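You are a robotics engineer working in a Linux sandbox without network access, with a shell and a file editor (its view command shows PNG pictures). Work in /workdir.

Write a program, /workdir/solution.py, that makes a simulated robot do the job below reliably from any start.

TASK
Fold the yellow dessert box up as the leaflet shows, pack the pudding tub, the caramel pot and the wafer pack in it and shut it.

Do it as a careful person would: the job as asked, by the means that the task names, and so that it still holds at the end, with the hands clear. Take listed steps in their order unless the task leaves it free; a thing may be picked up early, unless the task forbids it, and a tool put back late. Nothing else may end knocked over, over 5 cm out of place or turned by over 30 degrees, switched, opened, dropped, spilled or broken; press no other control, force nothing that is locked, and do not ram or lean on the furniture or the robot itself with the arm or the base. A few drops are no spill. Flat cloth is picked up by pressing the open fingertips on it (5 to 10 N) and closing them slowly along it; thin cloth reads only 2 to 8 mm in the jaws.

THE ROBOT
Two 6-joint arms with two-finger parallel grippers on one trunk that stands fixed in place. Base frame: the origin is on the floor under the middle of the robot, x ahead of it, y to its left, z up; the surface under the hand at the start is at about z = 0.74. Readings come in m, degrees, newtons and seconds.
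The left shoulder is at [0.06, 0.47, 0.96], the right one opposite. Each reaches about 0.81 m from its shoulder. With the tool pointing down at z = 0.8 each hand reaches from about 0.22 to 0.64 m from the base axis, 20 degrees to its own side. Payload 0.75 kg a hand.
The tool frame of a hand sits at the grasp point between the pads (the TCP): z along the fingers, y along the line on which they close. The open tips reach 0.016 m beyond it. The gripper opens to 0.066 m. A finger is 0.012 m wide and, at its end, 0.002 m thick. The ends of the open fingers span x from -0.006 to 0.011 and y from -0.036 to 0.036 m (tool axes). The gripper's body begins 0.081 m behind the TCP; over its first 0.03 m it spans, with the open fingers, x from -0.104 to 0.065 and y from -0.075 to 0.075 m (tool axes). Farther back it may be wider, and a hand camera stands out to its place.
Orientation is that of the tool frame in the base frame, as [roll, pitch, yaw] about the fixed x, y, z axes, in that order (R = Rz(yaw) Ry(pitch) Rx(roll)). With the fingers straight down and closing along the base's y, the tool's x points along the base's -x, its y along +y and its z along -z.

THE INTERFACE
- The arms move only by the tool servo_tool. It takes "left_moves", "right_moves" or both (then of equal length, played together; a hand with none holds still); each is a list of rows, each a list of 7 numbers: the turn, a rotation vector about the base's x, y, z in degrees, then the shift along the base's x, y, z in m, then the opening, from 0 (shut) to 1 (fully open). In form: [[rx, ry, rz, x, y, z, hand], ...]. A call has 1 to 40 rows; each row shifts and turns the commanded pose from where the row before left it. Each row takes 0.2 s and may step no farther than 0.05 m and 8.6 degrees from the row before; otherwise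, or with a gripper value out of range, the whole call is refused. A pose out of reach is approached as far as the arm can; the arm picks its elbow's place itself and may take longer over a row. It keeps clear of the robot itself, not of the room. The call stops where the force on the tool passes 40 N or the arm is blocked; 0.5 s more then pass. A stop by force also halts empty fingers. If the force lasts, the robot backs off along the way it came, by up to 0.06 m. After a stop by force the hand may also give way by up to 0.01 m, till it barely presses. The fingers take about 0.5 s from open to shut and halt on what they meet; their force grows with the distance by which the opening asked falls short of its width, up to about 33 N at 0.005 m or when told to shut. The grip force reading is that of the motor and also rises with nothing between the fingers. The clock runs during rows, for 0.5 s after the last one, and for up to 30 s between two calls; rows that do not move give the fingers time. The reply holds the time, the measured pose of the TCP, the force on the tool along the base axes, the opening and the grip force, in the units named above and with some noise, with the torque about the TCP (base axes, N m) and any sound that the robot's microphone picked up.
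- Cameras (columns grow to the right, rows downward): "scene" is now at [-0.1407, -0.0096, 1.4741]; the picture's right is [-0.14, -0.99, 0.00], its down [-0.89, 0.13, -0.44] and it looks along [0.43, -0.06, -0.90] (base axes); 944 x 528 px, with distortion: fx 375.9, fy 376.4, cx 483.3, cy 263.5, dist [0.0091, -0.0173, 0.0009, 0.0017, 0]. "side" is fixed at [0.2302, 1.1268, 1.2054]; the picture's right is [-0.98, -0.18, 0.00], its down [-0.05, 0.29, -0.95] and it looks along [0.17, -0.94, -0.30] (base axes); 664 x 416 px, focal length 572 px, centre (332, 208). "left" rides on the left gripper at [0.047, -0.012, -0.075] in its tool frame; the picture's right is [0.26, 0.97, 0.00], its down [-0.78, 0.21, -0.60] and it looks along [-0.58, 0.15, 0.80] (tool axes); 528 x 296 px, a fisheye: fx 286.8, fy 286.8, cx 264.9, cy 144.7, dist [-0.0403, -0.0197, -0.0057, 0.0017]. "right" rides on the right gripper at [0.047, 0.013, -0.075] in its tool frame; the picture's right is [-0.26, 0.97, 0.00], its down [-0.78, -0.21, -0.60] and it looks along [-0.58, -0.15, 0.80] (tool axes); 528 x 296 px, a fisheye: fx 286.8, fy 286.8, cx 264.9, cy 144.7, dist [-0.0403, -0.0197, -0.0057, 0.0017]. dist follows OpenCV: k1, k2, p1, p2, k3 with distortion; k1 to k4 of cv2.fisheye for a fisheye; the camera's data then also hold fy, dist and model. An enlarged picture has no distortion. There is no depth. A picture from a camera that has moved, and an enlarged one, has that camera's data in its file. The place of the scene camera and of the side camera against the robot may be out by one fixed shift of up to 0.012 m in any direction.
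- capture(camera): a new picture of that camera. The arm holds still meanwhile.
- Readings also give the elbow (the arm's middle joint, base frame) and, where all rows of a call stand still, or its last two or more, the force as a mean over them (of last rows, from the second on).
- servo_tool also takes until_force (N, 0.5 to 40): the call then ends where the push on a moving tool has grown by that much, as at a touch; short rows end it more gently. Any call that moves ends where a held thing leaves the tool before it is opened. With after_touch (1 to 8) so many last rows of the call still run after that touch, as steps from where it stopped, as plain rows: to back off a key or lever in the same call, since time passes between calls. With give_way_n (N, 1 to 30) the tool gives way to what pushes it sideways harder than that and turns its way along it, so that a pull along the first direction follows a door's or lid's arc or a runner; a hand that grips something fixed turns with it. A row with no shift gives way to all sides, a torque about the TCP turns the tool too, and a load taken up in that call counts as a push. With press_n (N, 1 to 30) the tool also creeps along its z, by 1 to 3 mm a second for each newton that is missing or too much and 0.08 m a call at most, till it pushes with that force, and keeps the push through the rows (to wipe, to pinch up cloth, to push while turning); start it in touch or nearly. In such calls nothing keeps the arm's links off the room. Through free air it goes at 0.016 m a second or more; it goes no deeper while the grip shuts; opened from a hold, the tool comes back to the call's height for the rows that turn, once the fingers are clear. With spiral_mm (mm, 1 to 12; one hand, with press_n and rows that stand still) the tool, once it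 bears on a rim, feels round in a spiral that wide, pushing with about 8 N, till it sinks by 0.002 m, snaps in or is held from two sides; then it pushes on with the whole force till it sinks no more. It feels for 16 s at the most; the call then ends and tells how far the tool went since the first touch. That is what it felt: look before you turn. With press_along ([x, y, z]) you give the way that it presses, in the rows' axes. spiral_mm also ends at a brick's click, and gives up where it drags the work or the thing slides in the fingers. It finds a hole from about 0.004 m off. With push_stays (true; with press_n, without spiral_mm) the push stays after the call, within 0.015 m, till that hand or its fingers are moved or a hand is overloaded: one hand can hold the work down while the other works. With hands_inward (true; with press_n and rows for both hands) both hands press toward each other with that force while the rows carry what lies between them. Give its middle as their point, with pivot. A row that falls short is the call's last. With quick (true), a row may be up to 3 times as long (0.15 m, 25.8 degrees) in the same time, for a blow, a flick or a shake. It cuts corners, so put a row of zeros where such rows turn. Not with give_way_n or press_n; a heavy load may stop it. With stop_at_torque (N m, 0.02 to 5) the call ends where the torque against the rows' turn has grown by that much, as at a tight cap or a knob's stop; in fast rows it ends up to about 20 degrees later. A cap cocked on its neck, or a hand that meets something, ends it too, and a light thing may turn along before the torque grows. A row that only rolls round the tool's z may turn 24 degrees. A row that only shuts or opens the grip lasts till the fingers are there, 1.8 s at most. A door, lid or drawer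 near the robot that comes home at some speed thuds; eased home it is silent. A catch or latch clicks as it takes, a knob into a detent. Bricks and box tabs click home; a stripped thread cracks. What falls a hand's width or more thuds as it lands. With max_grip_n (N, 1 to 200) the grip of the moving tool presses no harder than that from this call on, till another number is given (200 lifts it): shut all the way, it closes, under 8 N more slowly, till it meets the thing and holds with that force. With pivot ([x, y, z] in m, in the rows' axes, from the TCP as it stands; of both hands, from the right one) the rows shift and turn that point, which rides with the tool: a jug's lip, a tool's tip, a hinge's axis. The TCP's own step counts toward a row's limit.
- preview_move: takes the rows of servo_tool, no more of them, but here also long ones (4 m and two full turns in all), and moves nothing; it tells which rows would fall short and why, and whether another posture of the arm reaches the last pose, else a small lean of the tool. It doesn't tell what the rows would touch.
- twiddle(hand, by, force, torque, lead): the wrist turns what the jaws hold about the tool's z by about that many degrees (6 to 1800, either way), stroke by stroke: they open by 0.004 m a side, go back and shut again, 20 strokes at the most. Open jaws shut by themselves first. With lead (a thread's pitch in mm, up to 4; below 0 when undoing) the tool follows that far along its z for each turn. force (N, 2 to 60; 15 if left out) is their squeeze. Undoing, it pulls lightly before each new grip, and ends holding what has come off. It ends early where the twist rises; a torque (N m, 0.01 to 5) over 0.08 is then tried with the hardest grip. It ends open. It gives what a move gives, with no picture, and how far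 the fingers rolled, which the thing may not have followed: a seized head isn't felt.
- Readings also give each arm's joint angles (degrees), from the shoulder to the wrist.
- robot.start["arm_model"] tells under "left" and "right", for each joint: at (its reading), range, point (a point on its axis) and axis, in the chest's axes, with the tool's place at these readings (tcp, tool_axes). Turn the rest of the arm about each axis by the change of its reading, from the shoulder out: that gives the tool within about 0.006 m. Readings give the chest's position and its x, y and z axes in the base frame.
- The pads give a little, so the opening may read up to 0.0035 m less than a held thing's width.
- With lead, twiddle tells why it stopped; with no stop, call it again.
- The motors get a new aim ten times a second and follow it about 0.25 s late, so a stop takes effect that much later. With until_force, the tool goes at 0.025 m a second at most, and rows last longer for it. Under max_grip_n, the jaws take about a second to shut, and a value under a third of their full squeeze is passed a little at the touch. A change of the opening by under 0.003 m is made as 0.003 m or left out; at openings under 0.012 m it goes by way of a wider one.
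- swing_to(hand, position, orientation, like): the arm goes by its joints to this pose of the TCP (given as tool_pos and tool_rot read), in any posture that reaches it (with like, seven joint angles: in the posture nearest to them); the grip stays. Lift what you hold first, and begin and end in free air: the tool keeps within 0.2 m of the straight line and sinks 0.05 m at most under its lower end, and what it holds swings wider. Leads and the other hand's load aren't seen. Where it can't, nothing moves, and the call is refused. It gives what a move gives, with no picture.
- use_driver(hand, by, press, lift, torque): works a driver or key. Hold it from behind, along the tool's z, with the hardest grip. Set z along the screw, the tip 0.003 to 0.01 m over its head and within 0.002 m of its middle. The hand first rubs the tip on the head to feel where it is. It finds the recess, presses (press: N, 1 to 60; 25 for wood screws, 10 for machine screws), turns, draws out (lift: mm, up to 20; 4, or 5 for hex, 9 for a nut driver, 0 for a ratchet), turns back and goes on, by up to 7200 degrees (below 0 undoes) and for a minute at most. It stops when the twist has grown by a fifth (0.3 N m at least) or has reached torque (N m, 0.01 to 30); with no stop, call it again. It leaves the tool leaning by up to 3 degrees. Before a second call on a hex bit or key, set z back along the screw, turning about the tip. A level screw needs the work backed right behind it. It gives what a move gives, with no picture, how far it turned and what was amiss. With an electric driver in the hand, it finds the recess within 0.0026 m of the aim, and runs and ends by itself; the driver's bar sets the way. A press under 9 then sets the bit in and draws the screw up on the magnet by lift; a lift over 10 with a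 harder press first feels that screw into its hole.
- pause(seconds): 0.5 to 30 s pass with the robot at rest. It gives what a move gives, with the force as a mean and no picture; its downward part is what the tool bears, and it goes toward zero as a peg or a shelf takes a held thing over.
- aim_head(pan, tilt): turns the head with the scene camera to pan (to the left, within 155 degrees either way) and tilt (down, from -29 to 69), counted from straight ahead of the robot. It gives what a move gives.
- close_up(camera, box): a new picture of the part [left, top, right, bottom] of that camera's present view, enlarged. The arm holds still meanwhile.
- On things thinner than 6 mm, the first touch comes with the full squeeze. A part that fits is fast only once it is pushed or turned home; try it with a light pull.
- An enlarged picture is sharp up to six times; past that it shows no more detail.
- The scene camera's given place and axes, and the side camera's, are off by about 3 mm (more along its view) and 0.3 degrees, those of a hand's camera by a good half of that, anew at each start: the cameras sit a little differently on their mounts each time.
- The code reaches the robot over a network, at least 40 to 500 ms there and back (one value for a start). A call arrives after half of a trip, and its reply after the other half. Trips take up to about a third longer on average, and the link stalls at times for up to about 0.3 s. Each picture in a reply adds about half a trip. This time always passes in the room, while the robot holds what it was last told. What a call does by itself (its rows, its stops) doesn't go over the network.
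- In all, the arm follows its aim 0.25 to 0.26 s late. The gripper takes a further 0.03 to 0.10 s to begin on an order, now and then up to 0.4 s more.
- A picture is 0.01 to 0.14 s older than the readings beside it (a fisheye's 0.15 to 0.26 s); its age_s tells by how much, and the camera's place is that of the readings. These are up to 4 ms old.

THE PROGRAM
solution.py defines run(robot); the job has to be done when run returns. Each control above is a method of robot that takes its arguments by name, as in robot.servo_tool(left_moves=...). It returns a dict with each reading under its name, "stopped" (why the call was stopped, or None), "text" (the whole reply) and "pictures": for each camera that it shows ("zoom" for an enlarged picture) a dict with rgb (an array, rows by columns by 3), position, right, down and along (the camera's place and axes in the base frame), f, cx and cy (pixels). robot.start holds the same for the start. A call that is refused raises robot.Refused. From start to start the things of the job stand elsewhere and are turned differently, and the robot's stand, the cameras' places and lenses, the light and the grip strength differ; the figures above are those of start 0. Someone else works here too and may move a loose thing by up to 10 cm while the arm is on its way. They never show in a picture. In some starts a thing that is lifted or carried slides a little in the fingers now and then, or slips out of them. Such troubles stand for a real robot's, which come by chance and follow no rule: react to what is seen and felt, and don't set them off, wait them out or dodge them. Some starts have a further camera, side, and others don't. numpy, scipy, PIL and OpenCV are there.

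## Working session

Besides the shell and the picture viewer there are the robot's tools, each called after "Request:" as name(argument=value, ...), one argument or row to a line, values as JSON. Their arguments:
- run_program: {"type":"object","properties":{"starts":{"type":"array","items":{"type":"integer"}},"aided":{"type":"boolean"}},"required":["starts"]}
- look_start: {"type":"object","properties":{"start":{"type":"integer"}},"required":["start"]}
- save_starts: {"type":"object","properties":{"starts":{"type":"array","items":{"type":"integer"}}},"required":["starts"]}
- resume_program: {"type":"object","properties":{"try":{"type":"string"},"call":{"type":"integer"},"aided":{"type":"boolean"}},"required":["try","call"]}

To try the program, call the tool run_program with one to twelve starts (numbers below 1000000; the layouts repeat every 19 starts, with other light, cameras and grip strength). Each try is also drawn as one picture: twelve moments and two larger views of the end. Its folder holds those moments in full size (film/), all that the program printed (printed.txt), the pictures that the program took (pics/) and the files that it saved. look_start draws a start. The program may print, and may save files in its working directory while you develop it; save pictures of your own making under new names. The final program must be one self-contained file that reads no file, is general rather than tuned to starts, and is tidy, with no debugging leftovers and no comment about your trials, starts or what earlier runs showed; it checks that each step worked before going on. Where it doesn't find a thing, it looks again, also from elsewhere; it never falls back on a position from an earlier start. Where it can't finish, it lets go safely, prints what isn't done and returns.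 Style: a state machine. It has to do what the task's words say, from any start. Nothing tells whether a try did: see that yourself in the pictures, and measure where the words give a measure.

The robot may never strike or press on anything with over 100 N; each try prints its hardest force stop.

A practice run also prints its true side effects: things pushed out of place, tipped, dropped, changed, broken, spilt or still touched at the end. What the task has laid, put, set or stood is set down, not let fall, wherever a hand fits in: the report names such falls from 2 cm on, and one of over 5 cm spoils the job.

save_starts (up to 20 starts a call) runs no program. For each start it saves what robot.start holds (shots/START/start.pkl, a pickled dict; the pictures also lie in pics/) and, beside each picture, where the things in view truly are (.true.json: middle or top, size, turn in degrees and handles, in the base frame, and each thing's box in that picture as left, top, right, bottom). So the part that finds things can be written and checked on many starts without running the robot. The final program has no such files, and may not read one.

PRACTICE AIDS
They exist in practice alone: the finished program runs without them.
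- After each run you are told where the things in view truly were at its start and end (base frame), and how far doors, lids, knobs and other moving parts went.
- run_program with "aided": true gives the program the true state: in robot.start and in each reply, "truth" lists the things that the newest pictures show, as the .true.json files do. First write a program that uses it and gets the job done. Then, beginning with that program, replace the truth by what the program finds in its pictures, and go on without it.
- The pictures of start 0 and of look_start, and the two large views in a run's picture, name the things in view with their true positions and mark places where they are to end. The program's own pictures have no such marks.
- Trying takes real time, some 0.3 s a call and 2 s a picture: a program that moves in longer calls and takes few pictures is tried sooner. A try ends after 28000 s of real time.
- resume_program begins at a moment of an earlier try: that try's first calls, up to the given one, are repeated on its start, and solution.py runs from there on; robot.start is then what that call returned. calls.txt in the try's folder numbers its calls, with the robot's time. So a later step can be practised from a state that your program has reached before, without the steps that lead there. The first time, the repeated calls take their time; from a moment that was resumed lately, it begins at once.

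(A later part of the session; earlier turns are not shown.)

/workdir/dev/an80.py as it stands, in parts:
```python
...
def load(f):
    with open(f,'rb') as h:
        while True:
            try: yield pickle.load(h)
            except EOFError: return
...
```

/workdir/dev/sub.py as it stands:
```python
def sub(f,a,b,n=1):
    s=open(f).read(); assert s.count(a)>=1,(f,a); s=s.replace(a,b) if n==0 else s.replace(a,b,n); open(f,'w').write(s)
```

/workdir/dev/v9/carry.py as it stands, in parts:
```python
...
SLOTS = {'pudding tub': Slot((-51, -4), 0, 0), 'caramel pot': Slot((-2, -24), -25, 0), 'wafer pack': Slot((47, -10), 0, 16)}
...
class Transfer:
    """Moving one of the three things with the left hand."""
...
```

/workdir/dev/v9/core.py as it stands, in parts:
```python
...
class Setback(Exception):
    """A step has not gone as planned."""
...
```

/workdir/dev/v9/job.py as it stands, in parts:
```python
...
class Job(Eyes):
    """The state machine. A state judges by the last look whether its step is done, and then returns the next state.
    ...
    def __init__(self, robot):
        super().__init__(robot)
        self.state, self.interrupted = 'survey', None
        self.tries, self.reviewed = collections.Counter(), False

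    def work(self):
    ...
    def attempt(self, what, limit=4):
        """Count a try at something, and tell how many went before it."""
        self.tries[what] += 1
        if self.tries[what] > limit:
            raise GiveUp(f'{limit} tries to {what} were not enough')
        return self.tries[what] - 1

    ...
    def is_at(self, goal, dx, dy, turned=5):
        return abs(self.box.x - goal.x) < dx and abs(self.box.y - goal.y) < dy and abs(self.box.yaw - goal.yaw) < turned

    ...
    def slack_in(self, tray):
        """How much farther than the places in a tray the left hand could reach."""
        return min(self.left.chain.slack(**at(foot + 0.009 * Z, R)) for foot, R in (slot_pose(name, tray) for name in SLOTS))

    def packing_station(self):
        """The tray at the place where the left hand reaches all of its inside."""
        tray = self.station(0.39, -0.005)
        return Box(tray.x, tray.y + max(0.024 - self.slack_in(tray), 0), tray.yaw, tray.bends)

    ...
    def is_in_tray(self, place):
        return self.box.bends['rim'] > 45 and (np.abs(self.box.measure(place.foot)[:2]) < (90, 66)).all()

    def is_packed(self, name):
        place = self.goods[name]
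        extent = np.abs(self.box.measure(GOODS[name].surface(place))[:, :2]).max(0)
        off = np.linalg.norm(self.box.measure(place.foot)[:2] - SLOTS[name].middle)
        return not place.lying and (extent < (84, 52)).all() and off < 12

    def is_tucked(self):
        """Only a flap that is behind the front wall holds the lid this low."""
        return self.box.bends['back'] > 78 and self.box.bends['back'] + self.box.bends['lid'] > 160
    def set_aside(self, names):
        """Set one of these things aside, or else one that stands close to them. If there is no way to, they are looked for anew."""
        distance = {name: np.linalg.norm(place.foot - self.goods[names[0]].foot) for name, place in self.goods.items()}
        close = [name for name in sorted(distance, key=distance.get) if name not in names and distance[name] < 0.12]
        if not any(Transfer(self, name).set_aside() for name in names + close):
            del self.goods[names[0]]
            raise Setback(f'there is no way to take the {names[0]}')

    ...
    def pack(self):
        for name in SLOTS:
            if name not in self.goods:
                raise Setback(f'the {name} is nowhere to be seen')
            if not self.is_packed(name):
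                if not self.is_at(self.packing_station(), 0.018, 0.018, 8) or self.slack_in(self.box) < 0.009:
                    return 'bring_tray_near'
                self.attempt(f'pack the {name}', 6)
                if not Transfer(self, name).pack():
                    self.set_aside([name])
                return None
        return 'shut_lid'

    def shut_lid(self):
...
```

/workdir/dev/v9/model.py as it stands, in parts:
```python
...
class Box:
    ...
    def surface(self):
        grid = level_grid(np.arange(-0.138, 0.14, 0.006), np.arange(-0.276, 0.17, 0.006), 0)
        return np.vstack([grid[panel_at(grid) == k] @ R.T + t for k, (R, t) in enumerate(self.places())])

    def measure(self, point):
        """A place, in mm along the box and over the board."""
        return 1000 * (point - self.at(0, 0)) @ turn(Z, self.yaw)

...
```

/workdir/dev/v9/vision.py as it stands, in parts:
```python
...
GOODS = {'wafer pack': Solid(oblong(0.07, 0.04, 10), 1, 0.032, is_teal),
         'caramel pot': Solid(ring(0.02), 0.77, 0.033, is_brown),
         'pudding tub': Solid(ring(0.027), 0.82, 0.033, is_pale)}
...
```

View /tmp/m.png

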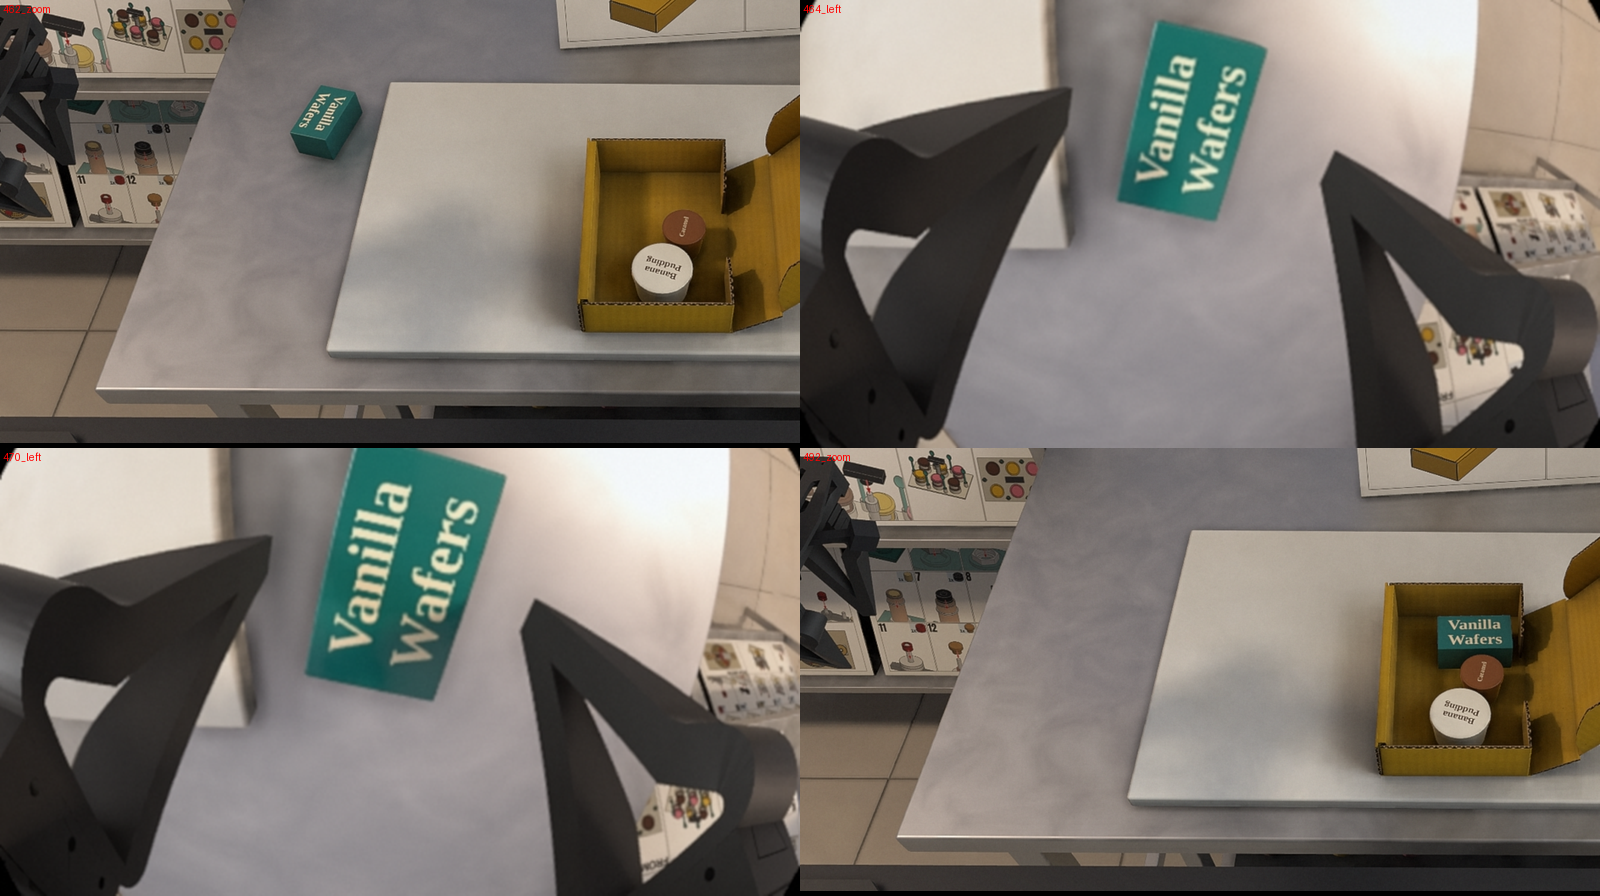

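```bash
cd /workdir/dev; sed -n 1,140p model.py; grep -n "^def \|^class " vision.py
```

```text
# ---- Box ----

NEAR, FAR = -1, 1  # the signs of u on the two sides of the box


def level_grid(x, y, z):
    return np.stack(np.broadcast_arrays(x[:, None], y[None], z), -1)


def mirrored(half):
    return half + [(-u, v) for u, v in reversed(half)]


def blank():
    """The panels of the flat blank in mm: parent, a point of the crease, the way out from it, outline."""
    panels = {
        'base': (None, None, None, mirrored([(91.5, -66.6), (91.5, 66.6)])),
        'front': ('base', (0, 66.6), (0, 1), mirrored([(94, 66.6), (94, 114.7)])),
        'rim': ('front', (0, 114.7), (0, 1), mirrored([(89, 114.7), (89, 121.4)])),
        'inner': ('rim', (0, 121.4), (0, 1), mirrored([(89, 121.4), (86, 168), (70, 168), (67, 171), (35, 171), (32, 168)])),
        'back': ('base', (0, -66.6), (0, -1), mirrored([(94, -114.7), (94, -66.6)])),
        'lid': ('back', (0, -114.7), (0, -1), mirrored([(87.3, -238), (87.3, -114.7)])),
        'flap': ('lid', (0, -238), (0, -1), mirrored([(70, -277.4), (82, -238)]))}
    for s in NEAR, FAR:
        for name, parent, crease, out, outline in (
                ('side', 'base', (91.5, 0), (1, 0), [(91.5, -63.3), (139.7, -63.3), (139.7, 63.3), (91.5, 63.3)]),
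                ('front ear', ('side', s), (116, 63.3), (0, 1),
                 [(95.3, 63.3), (137.7, 63.3), (137.7, 104), (128, 123.5), (95.3, 123.5)]),
                ('back ear', ('side', s), (116, -63.3), (0, -1),
                 [(95.3, -118), (128, -118), (137.7, -98.5), (137.7, -63.3), (95.3, -63.3)]),
                ('wing', 'lid', (87.1, -176), (1, 0),
                 [(87.1, -231.8), (126.6, -215.5), (126.6, -163.5), (119.2, -149), (111.2, -137), (100.2, -126.2),
                  (93.5, -122.3), (87.1, -121.5)])):
            panels[name, s] = (parent, (s * crease[0], crease[1]), (s * out[0], out[1]), [(s * u, v) for u, v in outline[::s]])
    return panels


PANELS = blank()
NAMES = list(PANELS)
OUTLINES = [np.array([(u, v, 0) for u, v in PANELS[name][3]]) / 1000 for name in NAMES]
HINGES = {name: (np.array([*crease, 0]) / 1000, np.radians(np.cross([*out, 0], Z)))
          for name, (parent, crease, out, _) in PANELS.items() if parent}


def panel_chart():
    """For each square mm round the blank the number of the panel that lies there, or -1."""
    chart = np.full((640, 320), -1, np.int32)
    for k, name in enumerate(NAMES):
        cv2.fillPoly(chart, [np.int32((np.array(PANELS[name][3]) + (160, 320)) * 16)], k, shift=4)
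    return chart


CHART = panel_chart()


def panel_at(uv):
    """The number of the panel at a place on the flat blank, given in m, or -1."""
    return CHART[np.clip(uv[..., 1] * 1000 + 320.5, 0, 639).astype(int), np.clip(uv[..., 0] * 1000 + 160.5, 0, 319).astype(int)]


def edge_points(step=5):
    """Points along the cut edges: the panel's number, the place on the blank, the way out, and whether no card lies beyond."""
    found = []
    for k, name in enumerate(NAMES):
        corners = np.array(PANELS[name][3], float)
        for a, b in zip(corners, np.roll(corners, -1, 0)):
            length = np.linalg.norm(b - a)
            out = np.cross([*(b - a) / length, 0], Z)
            out *= np.sign(out[:2] @ (a - corners.mean(0)))
            n = int(length / step) * (length > 8)
            found += [(k, np.r_[a + (b - a) * (2 + (length - 4) * (i + 0.5) / n) / length, 0] / 1000, out) for i in range(n)]
    panel, place, out = map(np.array, zip(*found))
    beyond = panel_at(place + 0.002 * out)
    parent = np.array([NAMES.index(PANELS[name][0] or name) for name in NAMES])
    cut = (beyond < 0) | ((parent[beyond] != panel) & (parent[panel] != beyond))
    return panel[cut], place[cut], out[cut], ((beyond < 0) & (panel_at(place + 0.006 * out) < 0))[cut]


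EDGE_PANEL, EDGE_PLACE, EDGE_OUT, EDGE_OPEN = edge_points()


class Box:
    """Where the blank lies and how far its creases are bent, in degrees."""

    def __init__(self, x, y, yaw, bends=None):
        self.x, self.y, self.yaw = x, y, yaw
        self.bends = {**dict.fromkeys(HINGES, 0), **(bends or {})}

    def bent(self, bends):
        return Box(self.x, self.y, self.yaw, {**self.bends, **bends})

    def places(self, panels=NAMES):
        """The turns and shifts that take panels from the flat blank to where they are."""
        found = {'base': (turn(Z, self.yaw), np.array([self.x, self.y, BOARD_TOP + 0.0015]))}

        def place(panel):
            if panel not in found:
                (R, t), (crease, axis) = place(PANELS[panel][0]), HINGES[panel]
                turned = R @ exp_rot(axis * self.bends[panel])
                found[panel] = turned, t + (R - turned) @ crease
            return found[panel]

        return [place(panel) for panel in panels]

    def place(self, panel):
        return self.places([panel])[0]

    def corners(self):
        return np.vstack([outline @ R.T + t for outline, (R, t) in zip(OUTLINES, self.places())])

    def surface(self):
        grid = level_grid(np.arange(-0.138, 0.14, 0.006), np.arange(-0.276, 0.17, 0.006), 0)
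        return np.vstack([grid[panel_at(grid) == k] @ R.T + t for k, (R, t) in enumerate(self.places())])

    def measure(self, point):
        """A place, in mm along the box and over the board."""
        return 1000 * (point - self.at(0, 0)) @ turn(Z, self.yaw)

    def on(self, panel, u, v, w=0):
        """The place of a point of a panel, given in mm; w counts from the middle of the card to its inner face."""
        R, t = self.place(panel)
        return t + R @ np.array([u, v, w]) / 1000

    def at(self, u, v, height=0):
        """The place that is given in mm along the box and over the board."""
        return self.on('base', u, v, height - 1.5)

    def along(self, u, v, w=0, panel='base'):
        """The vector that is given in a panel's axes."""
        return self.place(panel)[0] @ np.array([u, v, w], float)

    def outline(self):
        """Points on the outline of the upper face of the flat blank, and the way out from each."""
        R, t = self.place('base')
        return (EDGE_PLACE[EDGE_OPEN] + 0.0015 * Z) @ R.T + t, EDGE_OUT[EDGE_OPEN] @ R.T
5:class View:
50:def sample(image, pixels):
58:def yellowness(rgb):
62:def is_card(rgb):
66:def find_blank(view):
80:def outline_edges(view, points, out, reach):
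95:def sight(view, box, reaches):
112:class Calibration:
162:def viewpoints(arm, box, view, count=8):
185:def edge_field(view, blur):
195:def edge_strength(view, field, points, along):
203:def climb(score, x, steps):
214:def ring(radius):
219:def oblong(length, width, parts):
225:class Solid:
261:def balanced(rgb):
268:def is_teal(rgb):
272:def is_brown(rgb):
276:def is_pale(rgb):
288:def level(height):
292:def find_solid(view, solid, xs, ys, yaws, floor, lying=False):
326:class Likeness:
366:def fit_box(view, box, creases):
408:def lid_is_flush(view, box):
```

```bash
cd /workdir/dev; sed -n '/^def fit_box/,/^def lid_is/p' vision.py | head -220
```

```text
def fit_box(view, box, creases):
    """The place of the box, and the bends of these creases, that best explain a picture; and the misfit."""
    likeness, guess = Likeness(view), np.array([1000 * box.x, 1000 * box.y, 2 * box.yaw, *(box.bends[c] / 1.5 for c in creases)])
    random, single = np.random.default_rng(0), np.eye(len(guess))
    least = np.array([-20 * ('ear' in c[0]) - 8 * (c == 'flap') for c in creases])
    moves = list(single) + [(single[3 + creases.index(PANELS[c][0])] - k * single[3 + i]) for i, c in enumerate(creases)
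                            if PANELS[c][0] in creases and c in ('rim', 'inner', 'lid', 'flap') for k in (1, 2)]

    def shape(x):
        return Box(x[0] / 1000, x[1] / 1000, x[2] / 2, {**box.bends, **dict(zip(creases, 1.5 * x[3:]))})

    def value(x, blur):
        return likeness.score(shape(x), blur) - np.abs(x - guess).sum() - 100 * np.maximum(least - x[3:], 0).sum()

    def scan(x, blur):
        for i in range(3, len(x)):
            x = max([x, *(x + (np.arange(0, 90, 3.0) - x[i])[:, None] * single[i])], key=lambda y: value(y, blur))
        return x

    def improve(x, blur, steps, moves=moves):
        best = value(x, blur)
        for step in steps:
            for _ in range(8):
                before = best
                for move, sign in itertools.product(moves, (1, -1)):
                    while (tried := value(x + sign * step * move, blur)) > best:
                        best, x = tried, x + sign * step * move
                if best < before + 2:
                    break
        return x

    found = []
    for share in 1, 0.55, 1.2:
        x = improve(np.r_[guess[:3], share * guess[3:]], 2.5, (16, 6, 3), single[:3])
        found.append(improve(improve(scan(improve(x, 2.5, (8, 3)), 2.5), 2.5, (3,)), 1.2, (1.5,)))
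    for _ in range(10):
        x = max(found, key=lambda x: value(x, 1.2)) + random.normal(size=len(guess)) * np.r_[3, 3, 3, [12] * len(creases)]
        found.append(improve(improve(x, 2.5, (8, 3)), 1.2, (1.5,)))
    x = improve(scan(max(found, key=lambda x: value(x, 1.2)), 1.2), 1.2, (1.5, 0.7, 0.35))
    return shape(x), likeness.misfit(shape(x))


def lid_is_flush(view, box):
```

```bash
cd /workdir/dev; sed -n 225,260p vision.py; sed -n 288,324p vision.py; sed -i 's/out.append((\*(box.measure(p.foot)\[:2\]-SLOTS\[name\].middle),p.score))/out.append((*(box.measure(p.foot)[:2]-SLOTS[name].middle),p.score) if p.foot is not None else (0,0,0))/' an82.py; timeout 560 python an82.py 115 117
```

```text
class Solid:
    """A convex thing with a flat top, and points along its edges with the two faces that meet there."""

    def __init__(self, outline, taper, height, coloured):
        self.outline, self.taper, self.height, self.coloured = outline, taper, height, coloured
        self.radius, self.width = np.linalg.norm(outline, axis=1).max(), np.ptp(outline[:, 1])
        self.round = self.width > 1.99 * self.radius
        up = np.tile(Z, (len(outline), 1))
        top, bottom = np.c_[outline, up[:, 2] * height / 2], np.c_[outline * taper, -up[:, 2] * height / 2]
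        along = np.roll(top, -1, 0) - top
        side = np.cross(along, top - bottom)
        edges = [(top + along / 2, along, up, side), (bottom + taper * along / 2, along, -up, side)]
        edges += [(bottom + t * (top - bottom), top - bottom, side, np.roll(side, 1, 0)) for t in np.linspace(0.1, 0.9, 6)]
        self.places, self.along, *self.faces = map(np.vstack, zip(*edges))
        self.on_rim = np.arange(len(self.places)) < 2 * len(outline)

    def stance(self, lying):
        """How it is turned when it stands or lies, and how high its middle is then."""
        tip = np.arctan2(self.radius * (1 - self.taper), self.height)
        return (turn(Y, 90 - np.degrees(tip)), self.radius * (1 + self.taper) / 2 * np.cos(tip)) if lying else (np.eye(3), self.height / 2)

    def surface(self, place):
        stance, lift = self.stance(place.lying)
        points = np.vstack([self.places * [k, k, 1] for k in (1, 0.7, 0.3)])
        return points @ (turn(Z, place.yaw) @ stance).T + place.foot + lift * Z

    def match(self, view, field, centres, turns):
        """How well the picture's edges bear out each of these poses, from 0 to 1."""
        eye = np.einsum('ni,nij->nj', view.p - centres, turns)
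        a, b = (eye @ face.T > (face * self.places).sum(1) for face in self.faces)
        n, k = np.nonzero((a != b) | (a & self.on_rim))
        points, along = (np.einsum('nij,nj->ni', turns[n], v[k]) for v in (self.places, self.along))
        strengths = edge_strength(view, field, points + centres[n], along)
        return np.bincount(n, strengths, len(centres)) / np.maximum(np.bincount(n, None, len(centres)), 1)


def level(height):
    return lambda xy: np.full(len(xy), height)


def find_solid(view, solid, xs, ys, yaws, floor, lying=False):
    """The place, among those of a grid and near them, where a thing fits a picture best.
    floor gives the height under a point, or NaN where the thing cannot stand."""
    stance, lift = solid.stance(lying)
    cell, yaw_step = xs[1] - xs[0], yaws[1] - yaws[0] if len(yaws) > 1 else 0

    def feet(poses):
        return np.c_[poses[:, :2], floor(poses[:, :2])]

    def turns(poses):
        return Rot.from_rotvec(poses[:, 2:] * Z, degrees=True).as_matrix() @ stance

    def score(field):
        return lambda poses: solid.match(view, field, feet(poses) + lift * Z, turns(poses))

    grid = level_grid(xs, ys, 0).reshape(-1, 3)
    centres = feet(grid) + lift * Z
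    pixels, scale = view.project(centres), view.f[0] / np.linalg.norm(np.nanmean(centres, 0) - view.p)
    coloured = cv2.GaussianBlur(np.float32(solid.coloured(balanced(view.rgb))), (0, 0), 0.007 * scale)
    grid = grid[view.sees(pixels) & ((sample(coloured, pixels) > 0.3) | (solid is BOARD))]
    if not len(grid):
        return Place(None, 0, lying, 0)
    coarse, middling, fine = (score(edge_field(view, blur)) for blur in (0.5 * cell * scale, 0.25 * cell * scale, 0.7))
    poses = np.vstack([grid + yaw * Z for yaw in yaws])
    scores, found = np.concatenate([coarse(part) for part in np.array_split(poses, len(poses) // 3000 + 1)]), []
    for _ in range(6):
        x = poses[scores.argmax()]
        scores[np.abs(poses - x)[:, :2].max(1) < 1.5 * cell] = -1
        for stage, part in (middling, 0.5), (fine, 0.25), (fine, 0.1):
            best, x = climb(stage, x, part * np.array([cell, cell, yaw_step]))
        found.append(Place(feet(x[None])[0], x[2], lying, best))
    return max(found, key=lambda place: place.score)

115_start221 0.001  -1.4  -1.0 0.77 |  -0.8   0.4 0.61 |   2.0  -0.4 0.83
115_start222 0.002  -2.6  -3.0 0.79 |   2.6  -2.0 0.67 |   0.4   1.4 0.77
115_start223 0.001  -4.0  -2.4 0.75 |  -1.4  -2.0 0.60 |   0.6  -1.0 0.79
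115_start224 0.004  -3.4  -4.0 0.79 |  -2.4  -2.4 0.58 |   0.4   0.4 0.79
115_start225 0.187   0.0   0.0 0.00 |   0.0   0.0 0.00 |   0.0   0.0 0.00
115_start226 0.005  -0.5  -4.0 0.75 |   2.4  -2.0 0.62 |   3.0  -2.4 0.79
115_start227 0.004  -3.4   0.4 0.77 |  -0.6  -1.4 0.66 |  -3.4  -1.6 0.72
115_start228 0.001  -0.6   0.0 0.77 |   0.2  -0.4 0.60 |   3.0   0.6 0.82
115_start229 0.004  -0.4  -6.4 0.81 |  -1.0  -0.6 0.58 |   0.4  -1.0 0.81
115_start230 0.004  -0.2  -1.6 0.78 |   1.6  -5.0 0.65 |   0.4  -0.0 0.77
115_start231 0.003  -0.0   0.4 0.77 |   0.6   0.6 0.60 |  -2.0  -0.0 0.68
115_start232 0.004  -2.4  -4.0 0.78 |   0.0  -1.0 0.55 |   0.6  -2.0 0.78
117_start233 0.008  -3.5  -6.1 0.81 |  -2.0   0.4 0.60 |  -0.6   0.6 0.76
117_start234 0.002  -2.6  -0.6 0.76 |  -2.0   1.0 0.66 |  -2.6   1.4 0.73
117_start235 0.000  -2.2  -0.0 0.76 |   0.0  -1.4 0.69 |  -0.0   1.4 0.75
117_start236 0.002  -4.0  -1.0 0.73 |  -1.0  -2.6 0.62 |  -0.6  -2.0 0.76
117_start237 0.001  -1.4  -3.4 0.78 |  -0.4  -1.6 0.63 |  -4.0  -0.0 0.76
117_start238 0.004  -3.0   1.6 0.76 |   0.5  -5.4 0.72 |  -4.4  -1.4 0.74
117_start239 0.016  -0.4  -3.4 0.81 |   3.0  -3.6 0.66 |   2.4  -1.0 0.81
117_start240 0.003   0.4  -4.0 0.79 |  -3.4  -0.6 0.57 |  -2.0  -1.6 0.74
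117_start241 0.002  -1.0  -4.6 0.79 |   1.8  -2.4 0.66 |  -2.4  -0.6 0.77
117_start242 0.001  -2.6  -1.6 0.75 |  -0.6   0.0 0.60 |   2.6   1.0 0.81
117_start243 0.005  -1.0  -0.0 0.78 |   3.0  -1.0 0.62 |   1.4   0.6 0.82
117_start244 0.002  -2.0  -8.2 0.76 |  -0.0  -1.4 0.59 |   1.2   0.4 0.78
['wafer pack', 'caramel pot', 'pudding tub']
[-1.8 -2.5  0.  -1.5 -0.2 -0.3] [1.3 2.4 1.7 1.6 2.2 1.1] [-4.  -8.2 -3.4 -5.4 -4.4 -2.4] [0.4 1.6 3.  1.  3.  1.4]
```

```bash
cd /workdir/dev; cat dbg.py; cat b.sh final.sh dry.sh
```

```text
import pickle, os, time, sys
np.set_printoptions(precision=1, suppress=True, linewidth=200)
DRY=bool(os.environ.get('DRYRUN')); WATCH=(); STOP=None; RESUME=None; CAM='scene'; AID=False; FRESH=True; MAXTRY=99; CHUNK=99; CALLS=(); SIDE=None; CROP={'roll_front_wall':(-100,100,15,130),'raise_back_wall':(-130,130,-285,-40)}
SH={'right side':'Sn','left side':'Sf','right front ear':'FEn','left front ear':'FEf','right back ear':'BEn','left back ear':'BEf','front wall':'F','wall top':'T','inner wall':'I','back wall':'B','lid':'L','lid flap':'Fl','right lid wing':'Wn','left lid wing':'Wf'}
PN={'Sn':('side',-1),'Sf':('side',1),'FEn':('front ear',-1),'FEf':('front ear',1),'BEn':('back ear',-1),'BEf':('back ear',1),'F':'front','T':'rim','I':'inner','B':'back','L':'lid','Fl':'flap','Wn':('wing',-1),'Wf':('wing',1)}
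NP={v:k for k,v in PN.items()}
def truth(r): return {t['name'].replace('yellow dessert box ',''):t for t in r.get('truth',[])}
def LOG(*a):
    with open('log.txt','a') as f: print(*a,file=f)
def packview(v): return dict(v.__dict__,rgb=cv2.imencode('.png',np.uint8(v.rgb))[1])
def _grid(x,y,z,h=0.006):
    g=np.stack(np.meshgrid(*[np.linspace(a,b,int((b-a)/h)+2) for a,b in(x,y,z)],indexing='ij'),-1); m=np.ones(g.shape[:3],bool); m[1:-1,1:-1,1:-1]=0; return g[m]
BODY=np.vstack([_grid(*b) for b in(((-.03,.035),(-.075,.075),(-.102,-.081)),((-.03,.03),(-.03,.03),(-.24,-.1)),((-.104,-.03),(-.024,.024),(-.15,-.095)),((.035,.065),(-.03,.03),(-.1,-.066)))])
def fingers(gap,d0=0):
    P=[]
    for d in np.arange(d0,0.097,0.005):
        w=0.0055+min(d*.34,.0215)-.007*(d>.072); t=0.002+min(d*.37,.019)
        for x in np.linspace(-w,w,5):
            for y in(0,t/2,t): P+=[(0.0025+x,s*(gap/2+y),0.016-d) for s in(1,-1)]
    return np.array(P)
def cloud(arm,q,gap,d0=0):
    p,R,pts,_=arm.chain.links(q); fa=[]
    for a,b in((pts[2],pts[4]),):
        d=unit(b-a); e=unit(np.cross(d,Z)); f=np.cross(d,e)
        fa+=[a+(b-a)*t+0.032*(np.cos(k)*e+np.sin(k)*f) for t in np.linspace(0,1.08,30) for k in np.arange(12)*np.pi/6]
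    return np.vstack([BODY@R.T+p,fa]),fingers(gap,d0)@R.T+p
_PC={}; SIGNS=np.array(list(itertools.product((-1,1),repeat=6))); PHMAX=float(os.environ.get("PH",30))
def boxcloud(box):
    out=[];nm=[]
    for k,(_,_,_,poly) in PANELS.items():
        if k not in _PC:
            poly=np.array(poly,np.float32); g=_grid(*zip(poly.min(0),poly.max(0)),(0,0.1),4); g=g[g[:,2]==0]; _PC[k]=np.array([p for p in g if cv2.pointPolygonTest(poly,(float(p[0]),float(p[1])),True)>=-.5])/1000
        R,t=box.place(k); out.append(_PC[k]@R.T+t); nm+=[k]*len(_PC[k])
    return np.vstack(out),nm

_aims=Arm.aims
def _aims2(a,states): a.path=states; return _aims(a,states)
Arm.aims=_aims2; Arm.path=None
class Dev(Job):
    side_ok=True
    def __init__(s,robot):
        s.robot=robot; RESUME or super().__init__(robot); s.n=0; s.T={}; s.seen={}; s.worst={}; s.last=None; s.inwatch=False; s.t0=time.time(); s.T.update(truth(robot.start)); s.bias=np.zeros(2)
        if RESUME:
            ds=[]
            for run,n in RESUME:
                with open(f'/workdir/runs/{run}/snap.pkl','rb') as f:
                    while (d:=pickle.load(f))['n']!=n: pass
                ds.append(d)
            if DRY: d=next(d for d,(run,n) in zip(ds,RESUME) if run.endswith('start'+sys.argv[1]))
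            else: d=min(ds,key=lambda d:np.abs(np.subtract(d['reading']['left_joint angles']+d['reading']['right_joint angles']+[d['reading']['time']],robot.start['left_joint angles']+robot.start['right_joint angles']+[robot.start['time']])).sum())
            d['tries']=collections.Counter() if FRESH else d['tries']
            def obj(c,d): o=c.__new__(c); o.__dict__.update(d); return o
            s.__dict__.update(d); s.box=Box(**d['box']); s.calibration=obj(Calibration,d['calibration']); s.scene=obj(View,d['scene'])
            s.board=Place(*d['board']); s.goods={k:Place(*v) for k,v in d['goods'].items()}
            for h in('left','right'): a=obj(Arm,d[h]); a.chain=obj(Chain,a.chain); a.nominal=obj(Chain,a.nominal); setattr(s,h,a)
            s.pics={k:dict(v,rgb=np.zeros((296,528,3))) for k,v in d['pics'].items()}; robot.start['pictures']=dict(robot.start.get('pictures') or {},**s.pics); s.t0=time.time()
        else: s.pics={k:dict(v,rgb=None) for k,v in robot.start['pictures'].items() if k!='scene'}
    def snap(s):
        if not s.board: return
        d={k:v for k,v in s.__dict__.items() if k not in('robot','last')}; d['reading']={k:v for k,v in s.reading.items() if k!='pictures'}
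        d.update(box=s.box.__dict__,calibration=s.calibration.__dict__,scene=dict(s.scene.__dict__,rgb=None),board=tuple(s.board),goods={k:tuple(v) for k,v in s.goods.items()})
        for a in s.left,s.right: d[a.name]=dict(a.__dict__,path=None,chain=a.chain.__dict__,nominal=a.nominal.__dict__)
        with open('snap.pkl','ab') as f: pickle.dump(d,f)
    def call(s,tool,**k):
        s.n+=1; r=super().call(tool,**k)
        if r.get('pictures') and 'truth' in r: s.seen=truth(r); s.T.update(s.seen)
        if s.state in CALLS and tool=='servo_tool':
            for a in s.left,s.right:
                if a.name+'_moves' in k:
                    q=s.joints(a)-a.offset; qt=a.nominal.solve(*a.told,q)[0]
                    LOG(f'     c{s.n}',a.name[0],len(k[a.name+'_moves']),np.degrees(q).round().astype(int),'told-q',np.degrees(qt-q),'F',np.round(r[a.name+'_contact_force']).astype(int),[l[:200] for l in r['text'].split('\n') if not re.match(r'(left_|right_|time|chest|head)',l)][:3])
        for h in re.findall(r'heard: (.*)',r['text']): LOG('   ~',s.n,h[:100])
        if r['stopped'] or 'out of reach' in r['text']:
            LOG('   !',s.n,(r['stopped'] or [l for l in r['text'].split('\n') if 'out of reach' in l][0][:300]).split(';')[0].split('(the read')[0].replace('the force on the tool passed its limit at','').replace('stopped in ',''),*[s.err(a) for a in(s.left,s.right) if not a.parked and 'left the' not in str(r['stopped'])])
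            if 'left the' not in str(r['stopped']):
                for l in r['text'].split('\n'):
                    if re.search('back|touch|block',l): LOG('    ',l[:330])
        return r
    def truebox(s):
        b=s.seen.get('yellow dessert box')
        return b and Box(*b['centre'][:2],b['yaw']%360-180,{k:np.nan for k in HINGES}|{PN[SH[k]]:t['now'] for k,t in s.seen.items() if k in SH and 'now' in t})
    def withdraw(s):
        super().withdraw(); s.snap()
    def step(s):
        if s.state==STOP: s.state='done'; return
        st=s.state; super().step()
        if DRY:
            w=[f'{a}:{k}={v[0]*1000:.0f}{v[1]}' for (a,k),v in s.worst.items() if v[0]<(0.008 if k in('hand','deck','reach') else 0.004)]
            if w: print('HIT',st,' '.join(w))
            s.worst={}
    def attempt(s,what,limit=4):
        k=super().attempt(what,min(limit,MAXTRY+2*what.startswith(('slide','fold wing','clear')))); k and LOG('>',what,k); return k
    def close_up(s,*a,**k): s.last=super().close_up(*a,**k); return s.last
    def look_at_box(s):
        if DRY: return
        guess=s.box; n=s.n; t=time.process_time()
        try: super().look_at_box()
        finally:
            b=s.box; tb=s.truebox(); f=lambda k:f'{NP[k]}={b.bends[k]:.0f}'+(f'/{tb.bends[k]:.0f}' if tb and abs(tb.bends[k]-b.bends[k])>3 else '')
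            LOG(f'[{n}] {s.state} {b.x:.3f} {b.y:.3f} {b.yaw:.1f}',f'd{np.array([b.x-tb.x,b.y-tb.y])*1000-s.bias}' if tb and np.abs(np.array([b.x-tb.x,b.y-tb.y])*1000-s.bias).max()>2 else '',*map(f,s.loose),*[f'({NP[k]}{v:.0f})' for k,v in tb.bends.items() if k not in s.loose and abs(v-b.bends[k])>13] if tb else '')
            with open('looks.pkl','ab') as f: pickle.dump(('box',n,s.state,packview(s.last),guess.__dict__,list(s.loose),tb and tb.__dict__,s.bias,s.seen),f)
    def tell(s,k,p):
        t=s.seen.get(k); return f'{k[:3]}({p.foot[0]:.3f},{p.foot[1]:.3f}{",L" if p.lying else ""}) s{p.score:.2f}'+(f' d{(p.foot[:2]-t["centre"][:2])*1000-s.bias}' if t else '')
    def look_at_goods(s):
        if DRY:
            if not s.goods: s.goods={k:Place(np.r_[t['centre'][:2],t['foot_top_z'][0]],90 if t['tilt']>45 else t['yaw'],t['tilt']>45,1) for k,t in s.T.items() if k in GOODS}
            return
        old={k:p.foot for k,p in s.goods.items()}; super().look_at_goods()
        new=[s.tell(k,p) for k,p in s.goods.items() if k not in old or np.linalg.norm(p.foot-old[k])>0.002 or s.state=='pack']+[k+' MISSING' for k in GOODS if k not in s.goods]
        if new:
            LOG('    ',*new)
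            with open('looks.pkl','ab') as f: pickle.dump(('goods',s.n,s.state,packview(s.last),s.box.__dict__,tuple(s.board),s.table_end,s.bias,s.seen),f)
    def find_again(s,view,name,*a):
        if DRY: return s.goods[name]
        p=super().find_again(view,name,*a)
        if view.fisheye:
            LOG('     hand:',p and f'{s.tell(name,p)} moved{(p.foot-s.goods[name].foot)[:2]*1000}')
            with open('looks.pkl','ab') as f: pickle.dump(('hand',s.n,name,packview(view),tuple(s.goods[name]),s.bias,s.seen),f)
        return p
    def search_blank(s):
        if not DRY: return super().search_blank()
        b=s.T['yellow dessert box']; s.box=Box(*b['centre'][:2],b['yaw']%360-180); s.scene=View(s.robot.start['pictures']['scene'])
    def calibrate(s):
        if DRY: return
        super().calibrate(); b=s.T.get('yellow dessert box'); c=s.calibration
        if b: s.bias=(np.array([s.box.x,s.box.y])-b['centre'][:2])*1000
        LOG('   cal bias',s.bias)
    def look_at_board(s):
        if DRY: t=s.T['white prep board']; s.board=Place(np.r_[t['centre'][:2],TABLE_TOP],t['yaw']+90,False,1); s.table_end=0.57; return
        super().look_at_board(); t=s.seen.get('white prep board'); LOG(f'   board {s.board.foot[:2]*1000} {s.board.yaw:.1f} s{s.board.score:.2f} end {s.table_end:.3f}',(s.board.foot[:2]-t['centre'][:2])*1000-s.bias if t else '')
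    def err(s,a):
        p,R=s.pose(a); r=s.reading
        return f"{a.name[0]}@{s.box.measure(a.p+a.R@tip()).round().astype(int)} e{np.round((p-a.p)*1000).astype(int)} F{np.round(r[a.name+'_contact_force']).astype(int)} g{1000*s.gap(a):.1f}"
    def play(s,aims,wait=0,**o):
        n=max(map(len,aims.values()))
        if s.state in WATCH and not o.get('quick') and n>CHUNK and not DRY:
            for i in range(0,n,CHUNK):
                for a in aims: a.q,a.p,a.R,a.force,a.gap=a.path[min(i+CHUNK,len(a.path))-1] if a.path and len(aims[a])>1 else (a.q,a.p,a.R,a.force,a.gap)
                s.play({a:v[i:i+CHUNK] or v[-1:] for a,v in aims.items()},wait if i+CHUNK>=n else 0,**o)
            return
        super().play(aims,wait,**o)
        if DRY:
            for a in aims:
                if len(aims[a])>1: s.check(a)
        elif s.state in WATCH and not o.get('quick') and max(map(len,aims.values()))>1:
            c=CROP.get(s.state); Eyes.close_up(s,np.array([s.box.at(u,v,h) for u in c[:2] for v in c[2:] for h in(0,70)]) if c else s.box.corners()); tb=s.truebox()
            if SIDE and s.side_ok:
                try: s.robot.close_up(camera='side',box=SIDE); s.n+=1
                except s.robot.Refused: s.side_ok=False; s.n+=1
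            LOG(f'   .{s.n}',*[s.err(a) for a in(s.left,s.right) if not a.parked],f'box {tb.x:.3f} {tb.y:.3f} {tb.yaw:.0f}' if tb else '',*[f'{NP[k]}{v:.0f}' for k,v in tb.bends.items() if k in s.loose and v==v] if tb else '')
    def check(s,arm):
        o=s.left if arm is s.right else s.right; O=cKDTree(np.vstack(cloud(o,o.q,o.gap))); BC=None
        if s.box: bc,nm=boxcloud(s.box); BC=cKDTree(bc)
        else: return
        G={k:cKDTree(GOODS[k].surface(p)) for k,p in s.goods.items() if not(arm.load or s.state in('pack','clear_space'))}
        for q,p,R,f,g in arm.path:
            body,fi=cloud(arm,q,g,0.06); al=np.vstack([body,fingers(g)@R.T+p]); d,i=BC.query(np.vstack([body,fi]),distance_upper_bound=0.02); j=d.argmin()
            vals={'hand':O.query(al,distance_upper_bound=0.02)[0].min(),'board':body[:,2].min()-BOARD_TOP-0.01,'deck':np.maximum(al[:,0]-0.19,al[:,2]-0.833).min(),
                  'reach':arm.chain.slack(p,R)+0.003,'lim':np.degrees(np.minimum(q-arm.chain.limits[:,0],arm.chain.limits[:,1]-q)[[0,1,3,4,5]].min())/1000,'wrist':np.degrees(q[4])/1000-0.015}
            _,_,pts,ax=arm.chain.links(q); J=np.vstack([cross(ax,p-pts).T,ax.T]); A=np.linalg.inv(J.T)[:3]*(FRICTION*STIFFNESS)
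            ph=np.linalg.norm(SIGNS@A.T+f,axis=1).max(); vals['FORCE']=(PHMAX-ph)/1000+0.004
            if os.environ.get('TRACE')==s.state: print(s.n,arm.name[0],np.degrees(q).round(),'slack %.0f ph %.0f'%(1000*arm.chain.slack(p,R),ph),s.box.measure(p).round())
            for k,t in G.items(): vals[k[:3]]=t.query(al,distance_upper_bound=0.02)[0].min()-0.004
            if d[j]<1: vals[NP.get(nm[i[j]],'base')]=d[j]
            for k,v in vals.items():
                key=(arm.name[0],k); s.worst[key]=min(s.worst.get(key,(1,)),(v,'@%d,%d,%d'%tuple(s.box.measure(p))))
if DRY: lid_is_flush=lambda *a:True; Eyes.close_up=lambda *a,**k:None; Transfer.holds=lambda s:True; Rig.gap=lambda s,a:max(a.gap,0.009)
def run(robot):
    j=Dev(robot); j.work(); LOG('END',j.state,j.n,round(time.time()-j.t0)); print(j.state,j.n,{k:v for k,v in j.tries.items() if v>1})
#!/bin/bash
# b.sh 'python settings' : build the dev solution
cd /workdir/dev; echo "$1" > /tmp/set.py; cat core.py model.py vision.py eyes.py act.py carry.py job.py dbg.py /tmp/set.py > ../solution.py; python -m pyflakes ../solution.py 2>/dev/null | head; python -c "compile(open('../solution.py').read(),'s','exec')"
#!/bin/bash
cd /workdir/dev; cat core.py model.py vision.py eyes.py act.py carry.py job.py > ../solution.py; python -m pyflakes ../solution.py 2>/dev/null | head; python -c "compile(open('../solution.py').read(),'s','exec')"; wc ../solution.py
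#!/bin/bash
cd /workdir/dev; echo $1 | tr ' ' '\n' | xargs -P2 -I{} sh -c 'OMP_NUM_THREADS=1 DRYRUN=1 python fake.py {} > /tmp/dry{}.txt 2>&1'; for k in $1; do echo "-- $k"; uniq /tmp/dry$k.txt | cut -c1-220 | head -${N:-20}; done
```

```bash
cd /workdir/dev; cat > /tmp/ed.py <<'E'
from sub import sub
sub('job.py', '''        self.tries, self.reviewed = collections.Counter(), False
''', '''        self.tries, self.reviewed, self.packed = collections.Counter(), False, []
''')
sub('job.py', '''    def is_packed(self, name):
        place = self.goods[name]
        extent = np.abs(self.box.measure(GOODS[name].surface(place))[:, :2]).max(0)
        off = np.linalg.norm(self.box.measure(place.foot)[:2] - SLOTS[name].middle)
        return not place.lying and (extent < (84, 52)).all() and off < 12
''', '''    def is_packed(self, name):
        """Whether a thing stands near its place, clear of the back ears and of the ways of the wings and the flap.
        What has passed before is allowed a little more, as no two looks agree exactly."""
        place, ease = self.goods[name], 1.5 * (name in self.packed)
        u, v, _ = self.box.measure(GOODS[name].surface(place)).T
        off = np.linalg.norm(self.box.measure(place.foot)[:2] - SLOTS[name].middle)
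        return not place.lying and max(np.abs(u).max() - 84, v.max() - 52, -59 - v.min(), off - 12) < ease
''')
sub('job.py', '''        for name in SLOTS:
            if name not in self.goods:
                raise Setback(f'the {name} is nowhere to be seen')
            if not self.is_packed(name):
                if not self.is_at(self.packing_station(), 0.018, 0.018, 8) or self.slack_in(self.box) < 0.009:
                    return 'bring_tray_near'
                self.attempt(f'pack the {name}', 6)
                if not Transfer(self, name).pack():
                    self.set_aside([name])
                return None
        return 'shut_lid'
''', '''        """What stands amiss in the tray is put right before anything more goes in."""
        self.packed = [name for name in self.goods if self.is_packed(name)]
        if not (names := [name for name in SLOTS if name not in self.packed]):
            return 'shut_lid'
        name = next((name for name in names if name in self.goods and self.is_in_tray(self.goods[name])), names[0])
        if name not in self.goods:
            raise Setback(f'the {name} is nowhere to be seen')
        if not self.is_at(self.packing_station(), 0.018, 0.018, 8) or self.slack_in(self.box) < 0.009:
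            return 'bring_tray_near'
        self.attempt(f'pack the {name}', 6)
        if not Transfer(self, name).pack():
            self.set_aside([name])
''')
E
PYTHONPATH=. python /tmp/ed.py; ./b.sh "pass"; N=22 PH=45 ./dry.sh "13 6"
```

```text
-- 13
HIT prime_side l:deck=4@-120,29,12
HIT fold_sides r:deck=5@-120,-38,21
HIT fold_wings l:FORCE=4@0,-3,16
HIT fold_wings l:FORCE=4@0,-3,16 r:Fl=0@-72,-153,107
HIT fold_wings l:FORCE=4@0,-3,16
HIT fold_wings l:FORCE=4@0,-3,16 r:Fl=0@79,-156,103
HIT shut_lid r:Fl=0@2,-87,75 r:L=0@2,-84,67 l:Fl=1@0,57,72
The box is folded, packed and shut.
done 467 {'clear space': 3, 'seat the tabs': 2, 'fold wing -1': 2, 'fold wing 1': 2}
-- 6
HIT prime_side l:FORCE=1@-69,32,141
HIT fold_wings r:Fl=0@-72,-153,107
HIT fold_wings r:Fl=0@79,-156,103
HIT shut_lid r:Fl=0@2,-80,64 r:L=0@2,-85,68 l:Fl=1@0,57,72
The box is folded, packed and shut.
done 418 {'seat the tabs': 2, 'fold wing -1': 2, 'fold wing 1': 2}
```

```bash
cd /workdir/dev; cat > /tmp/s.py <<'E'
_ip=Job.is_packed
def _is_packed(s,name):
    ok=_ip(s,name); k=round(s.robot.start['left_tool_pos'][0]*1e4+s.robot.start['right_tool_pos'][1]*1e4)
    which=WHICH.get(k,'wafer pack')
    if name==which and all(s.tries['pack the '+n] for n in SLOTS):
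        if not hasattr(s,'forced'): s.forced=True; LOG('FORCED',name)
        if s.forced: return False
    return ok
Job.is_packed=_is_packed
_mv=Transfer.move
def _move(t,R,gap,foot,*a):
    LOG('   move',t.name,t.rig.box.measure(t.place.foot).round(),'->',t.rig.box.measure(foot).round())
    _mv(t,R,gap,foot,*a)
    k=round(t.rig.robot.start['left_tool_pos'][0]*1e4+t.rig.robot.start['right_tool_pos'][1]*1e4)
    if getattr(t.rig,'forced',0) and t.name==WHICH.get(k,'wafer pack'): t.rig.forced=False
Transfer.move=_move
E
ls ../shots | tr '\n' ' ' | cut -c1-300; grep -n "left_tool_pos" ../runs/117_start233/printed.txt ../runs/117_start233/calls.txt | head -2; cat ../runs/117_start233/pics/000_left.json | head -c 400; echo; for s in 233 236 244; do python -c "
import json; d=json.load(open('../runs/117_start$s/pics/000_scene.json')); print($s, d['position'])"; done
```

```text
0 1 10 11 12 13 14 15 16 17 18 2 3 4 5 5000 5001 5002 5003 5004 5005 5006 5007 5008 5009 5010 5011 5012 5013 5014 5015 5016 5017 5018 5019 5020 5021 5022 5023 5024 5025 5026 5027 5028 5029 5030 5031 5032 5033 5034 5035 5036 5037 5038 5039 5040 5041 5042 5043 5044 5045 5046 5047 5048 5049 5050 5051 5
{"position": [0.2351, 0.055, 1.1479], "right": [-0.2501, 0.968, 0.0224], "down": [0.7828, 0.1885, 0.5931], "along": [0.5698, 0.1659, -0.8048], "f": 286.8, "cx": 264.9, "cy": 144.7, "fy": 286.8, "dist": [-0.0403, -0.0197, -0.0057, 0.0017], "model": "fisheye", "age_s": 0.202}
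233 [-0.142, -0.0194, 1.4748]
236 [-0.1322, 0.0418, 1.4944]
244 [-0.143, -0.0244, 1.4754]
```

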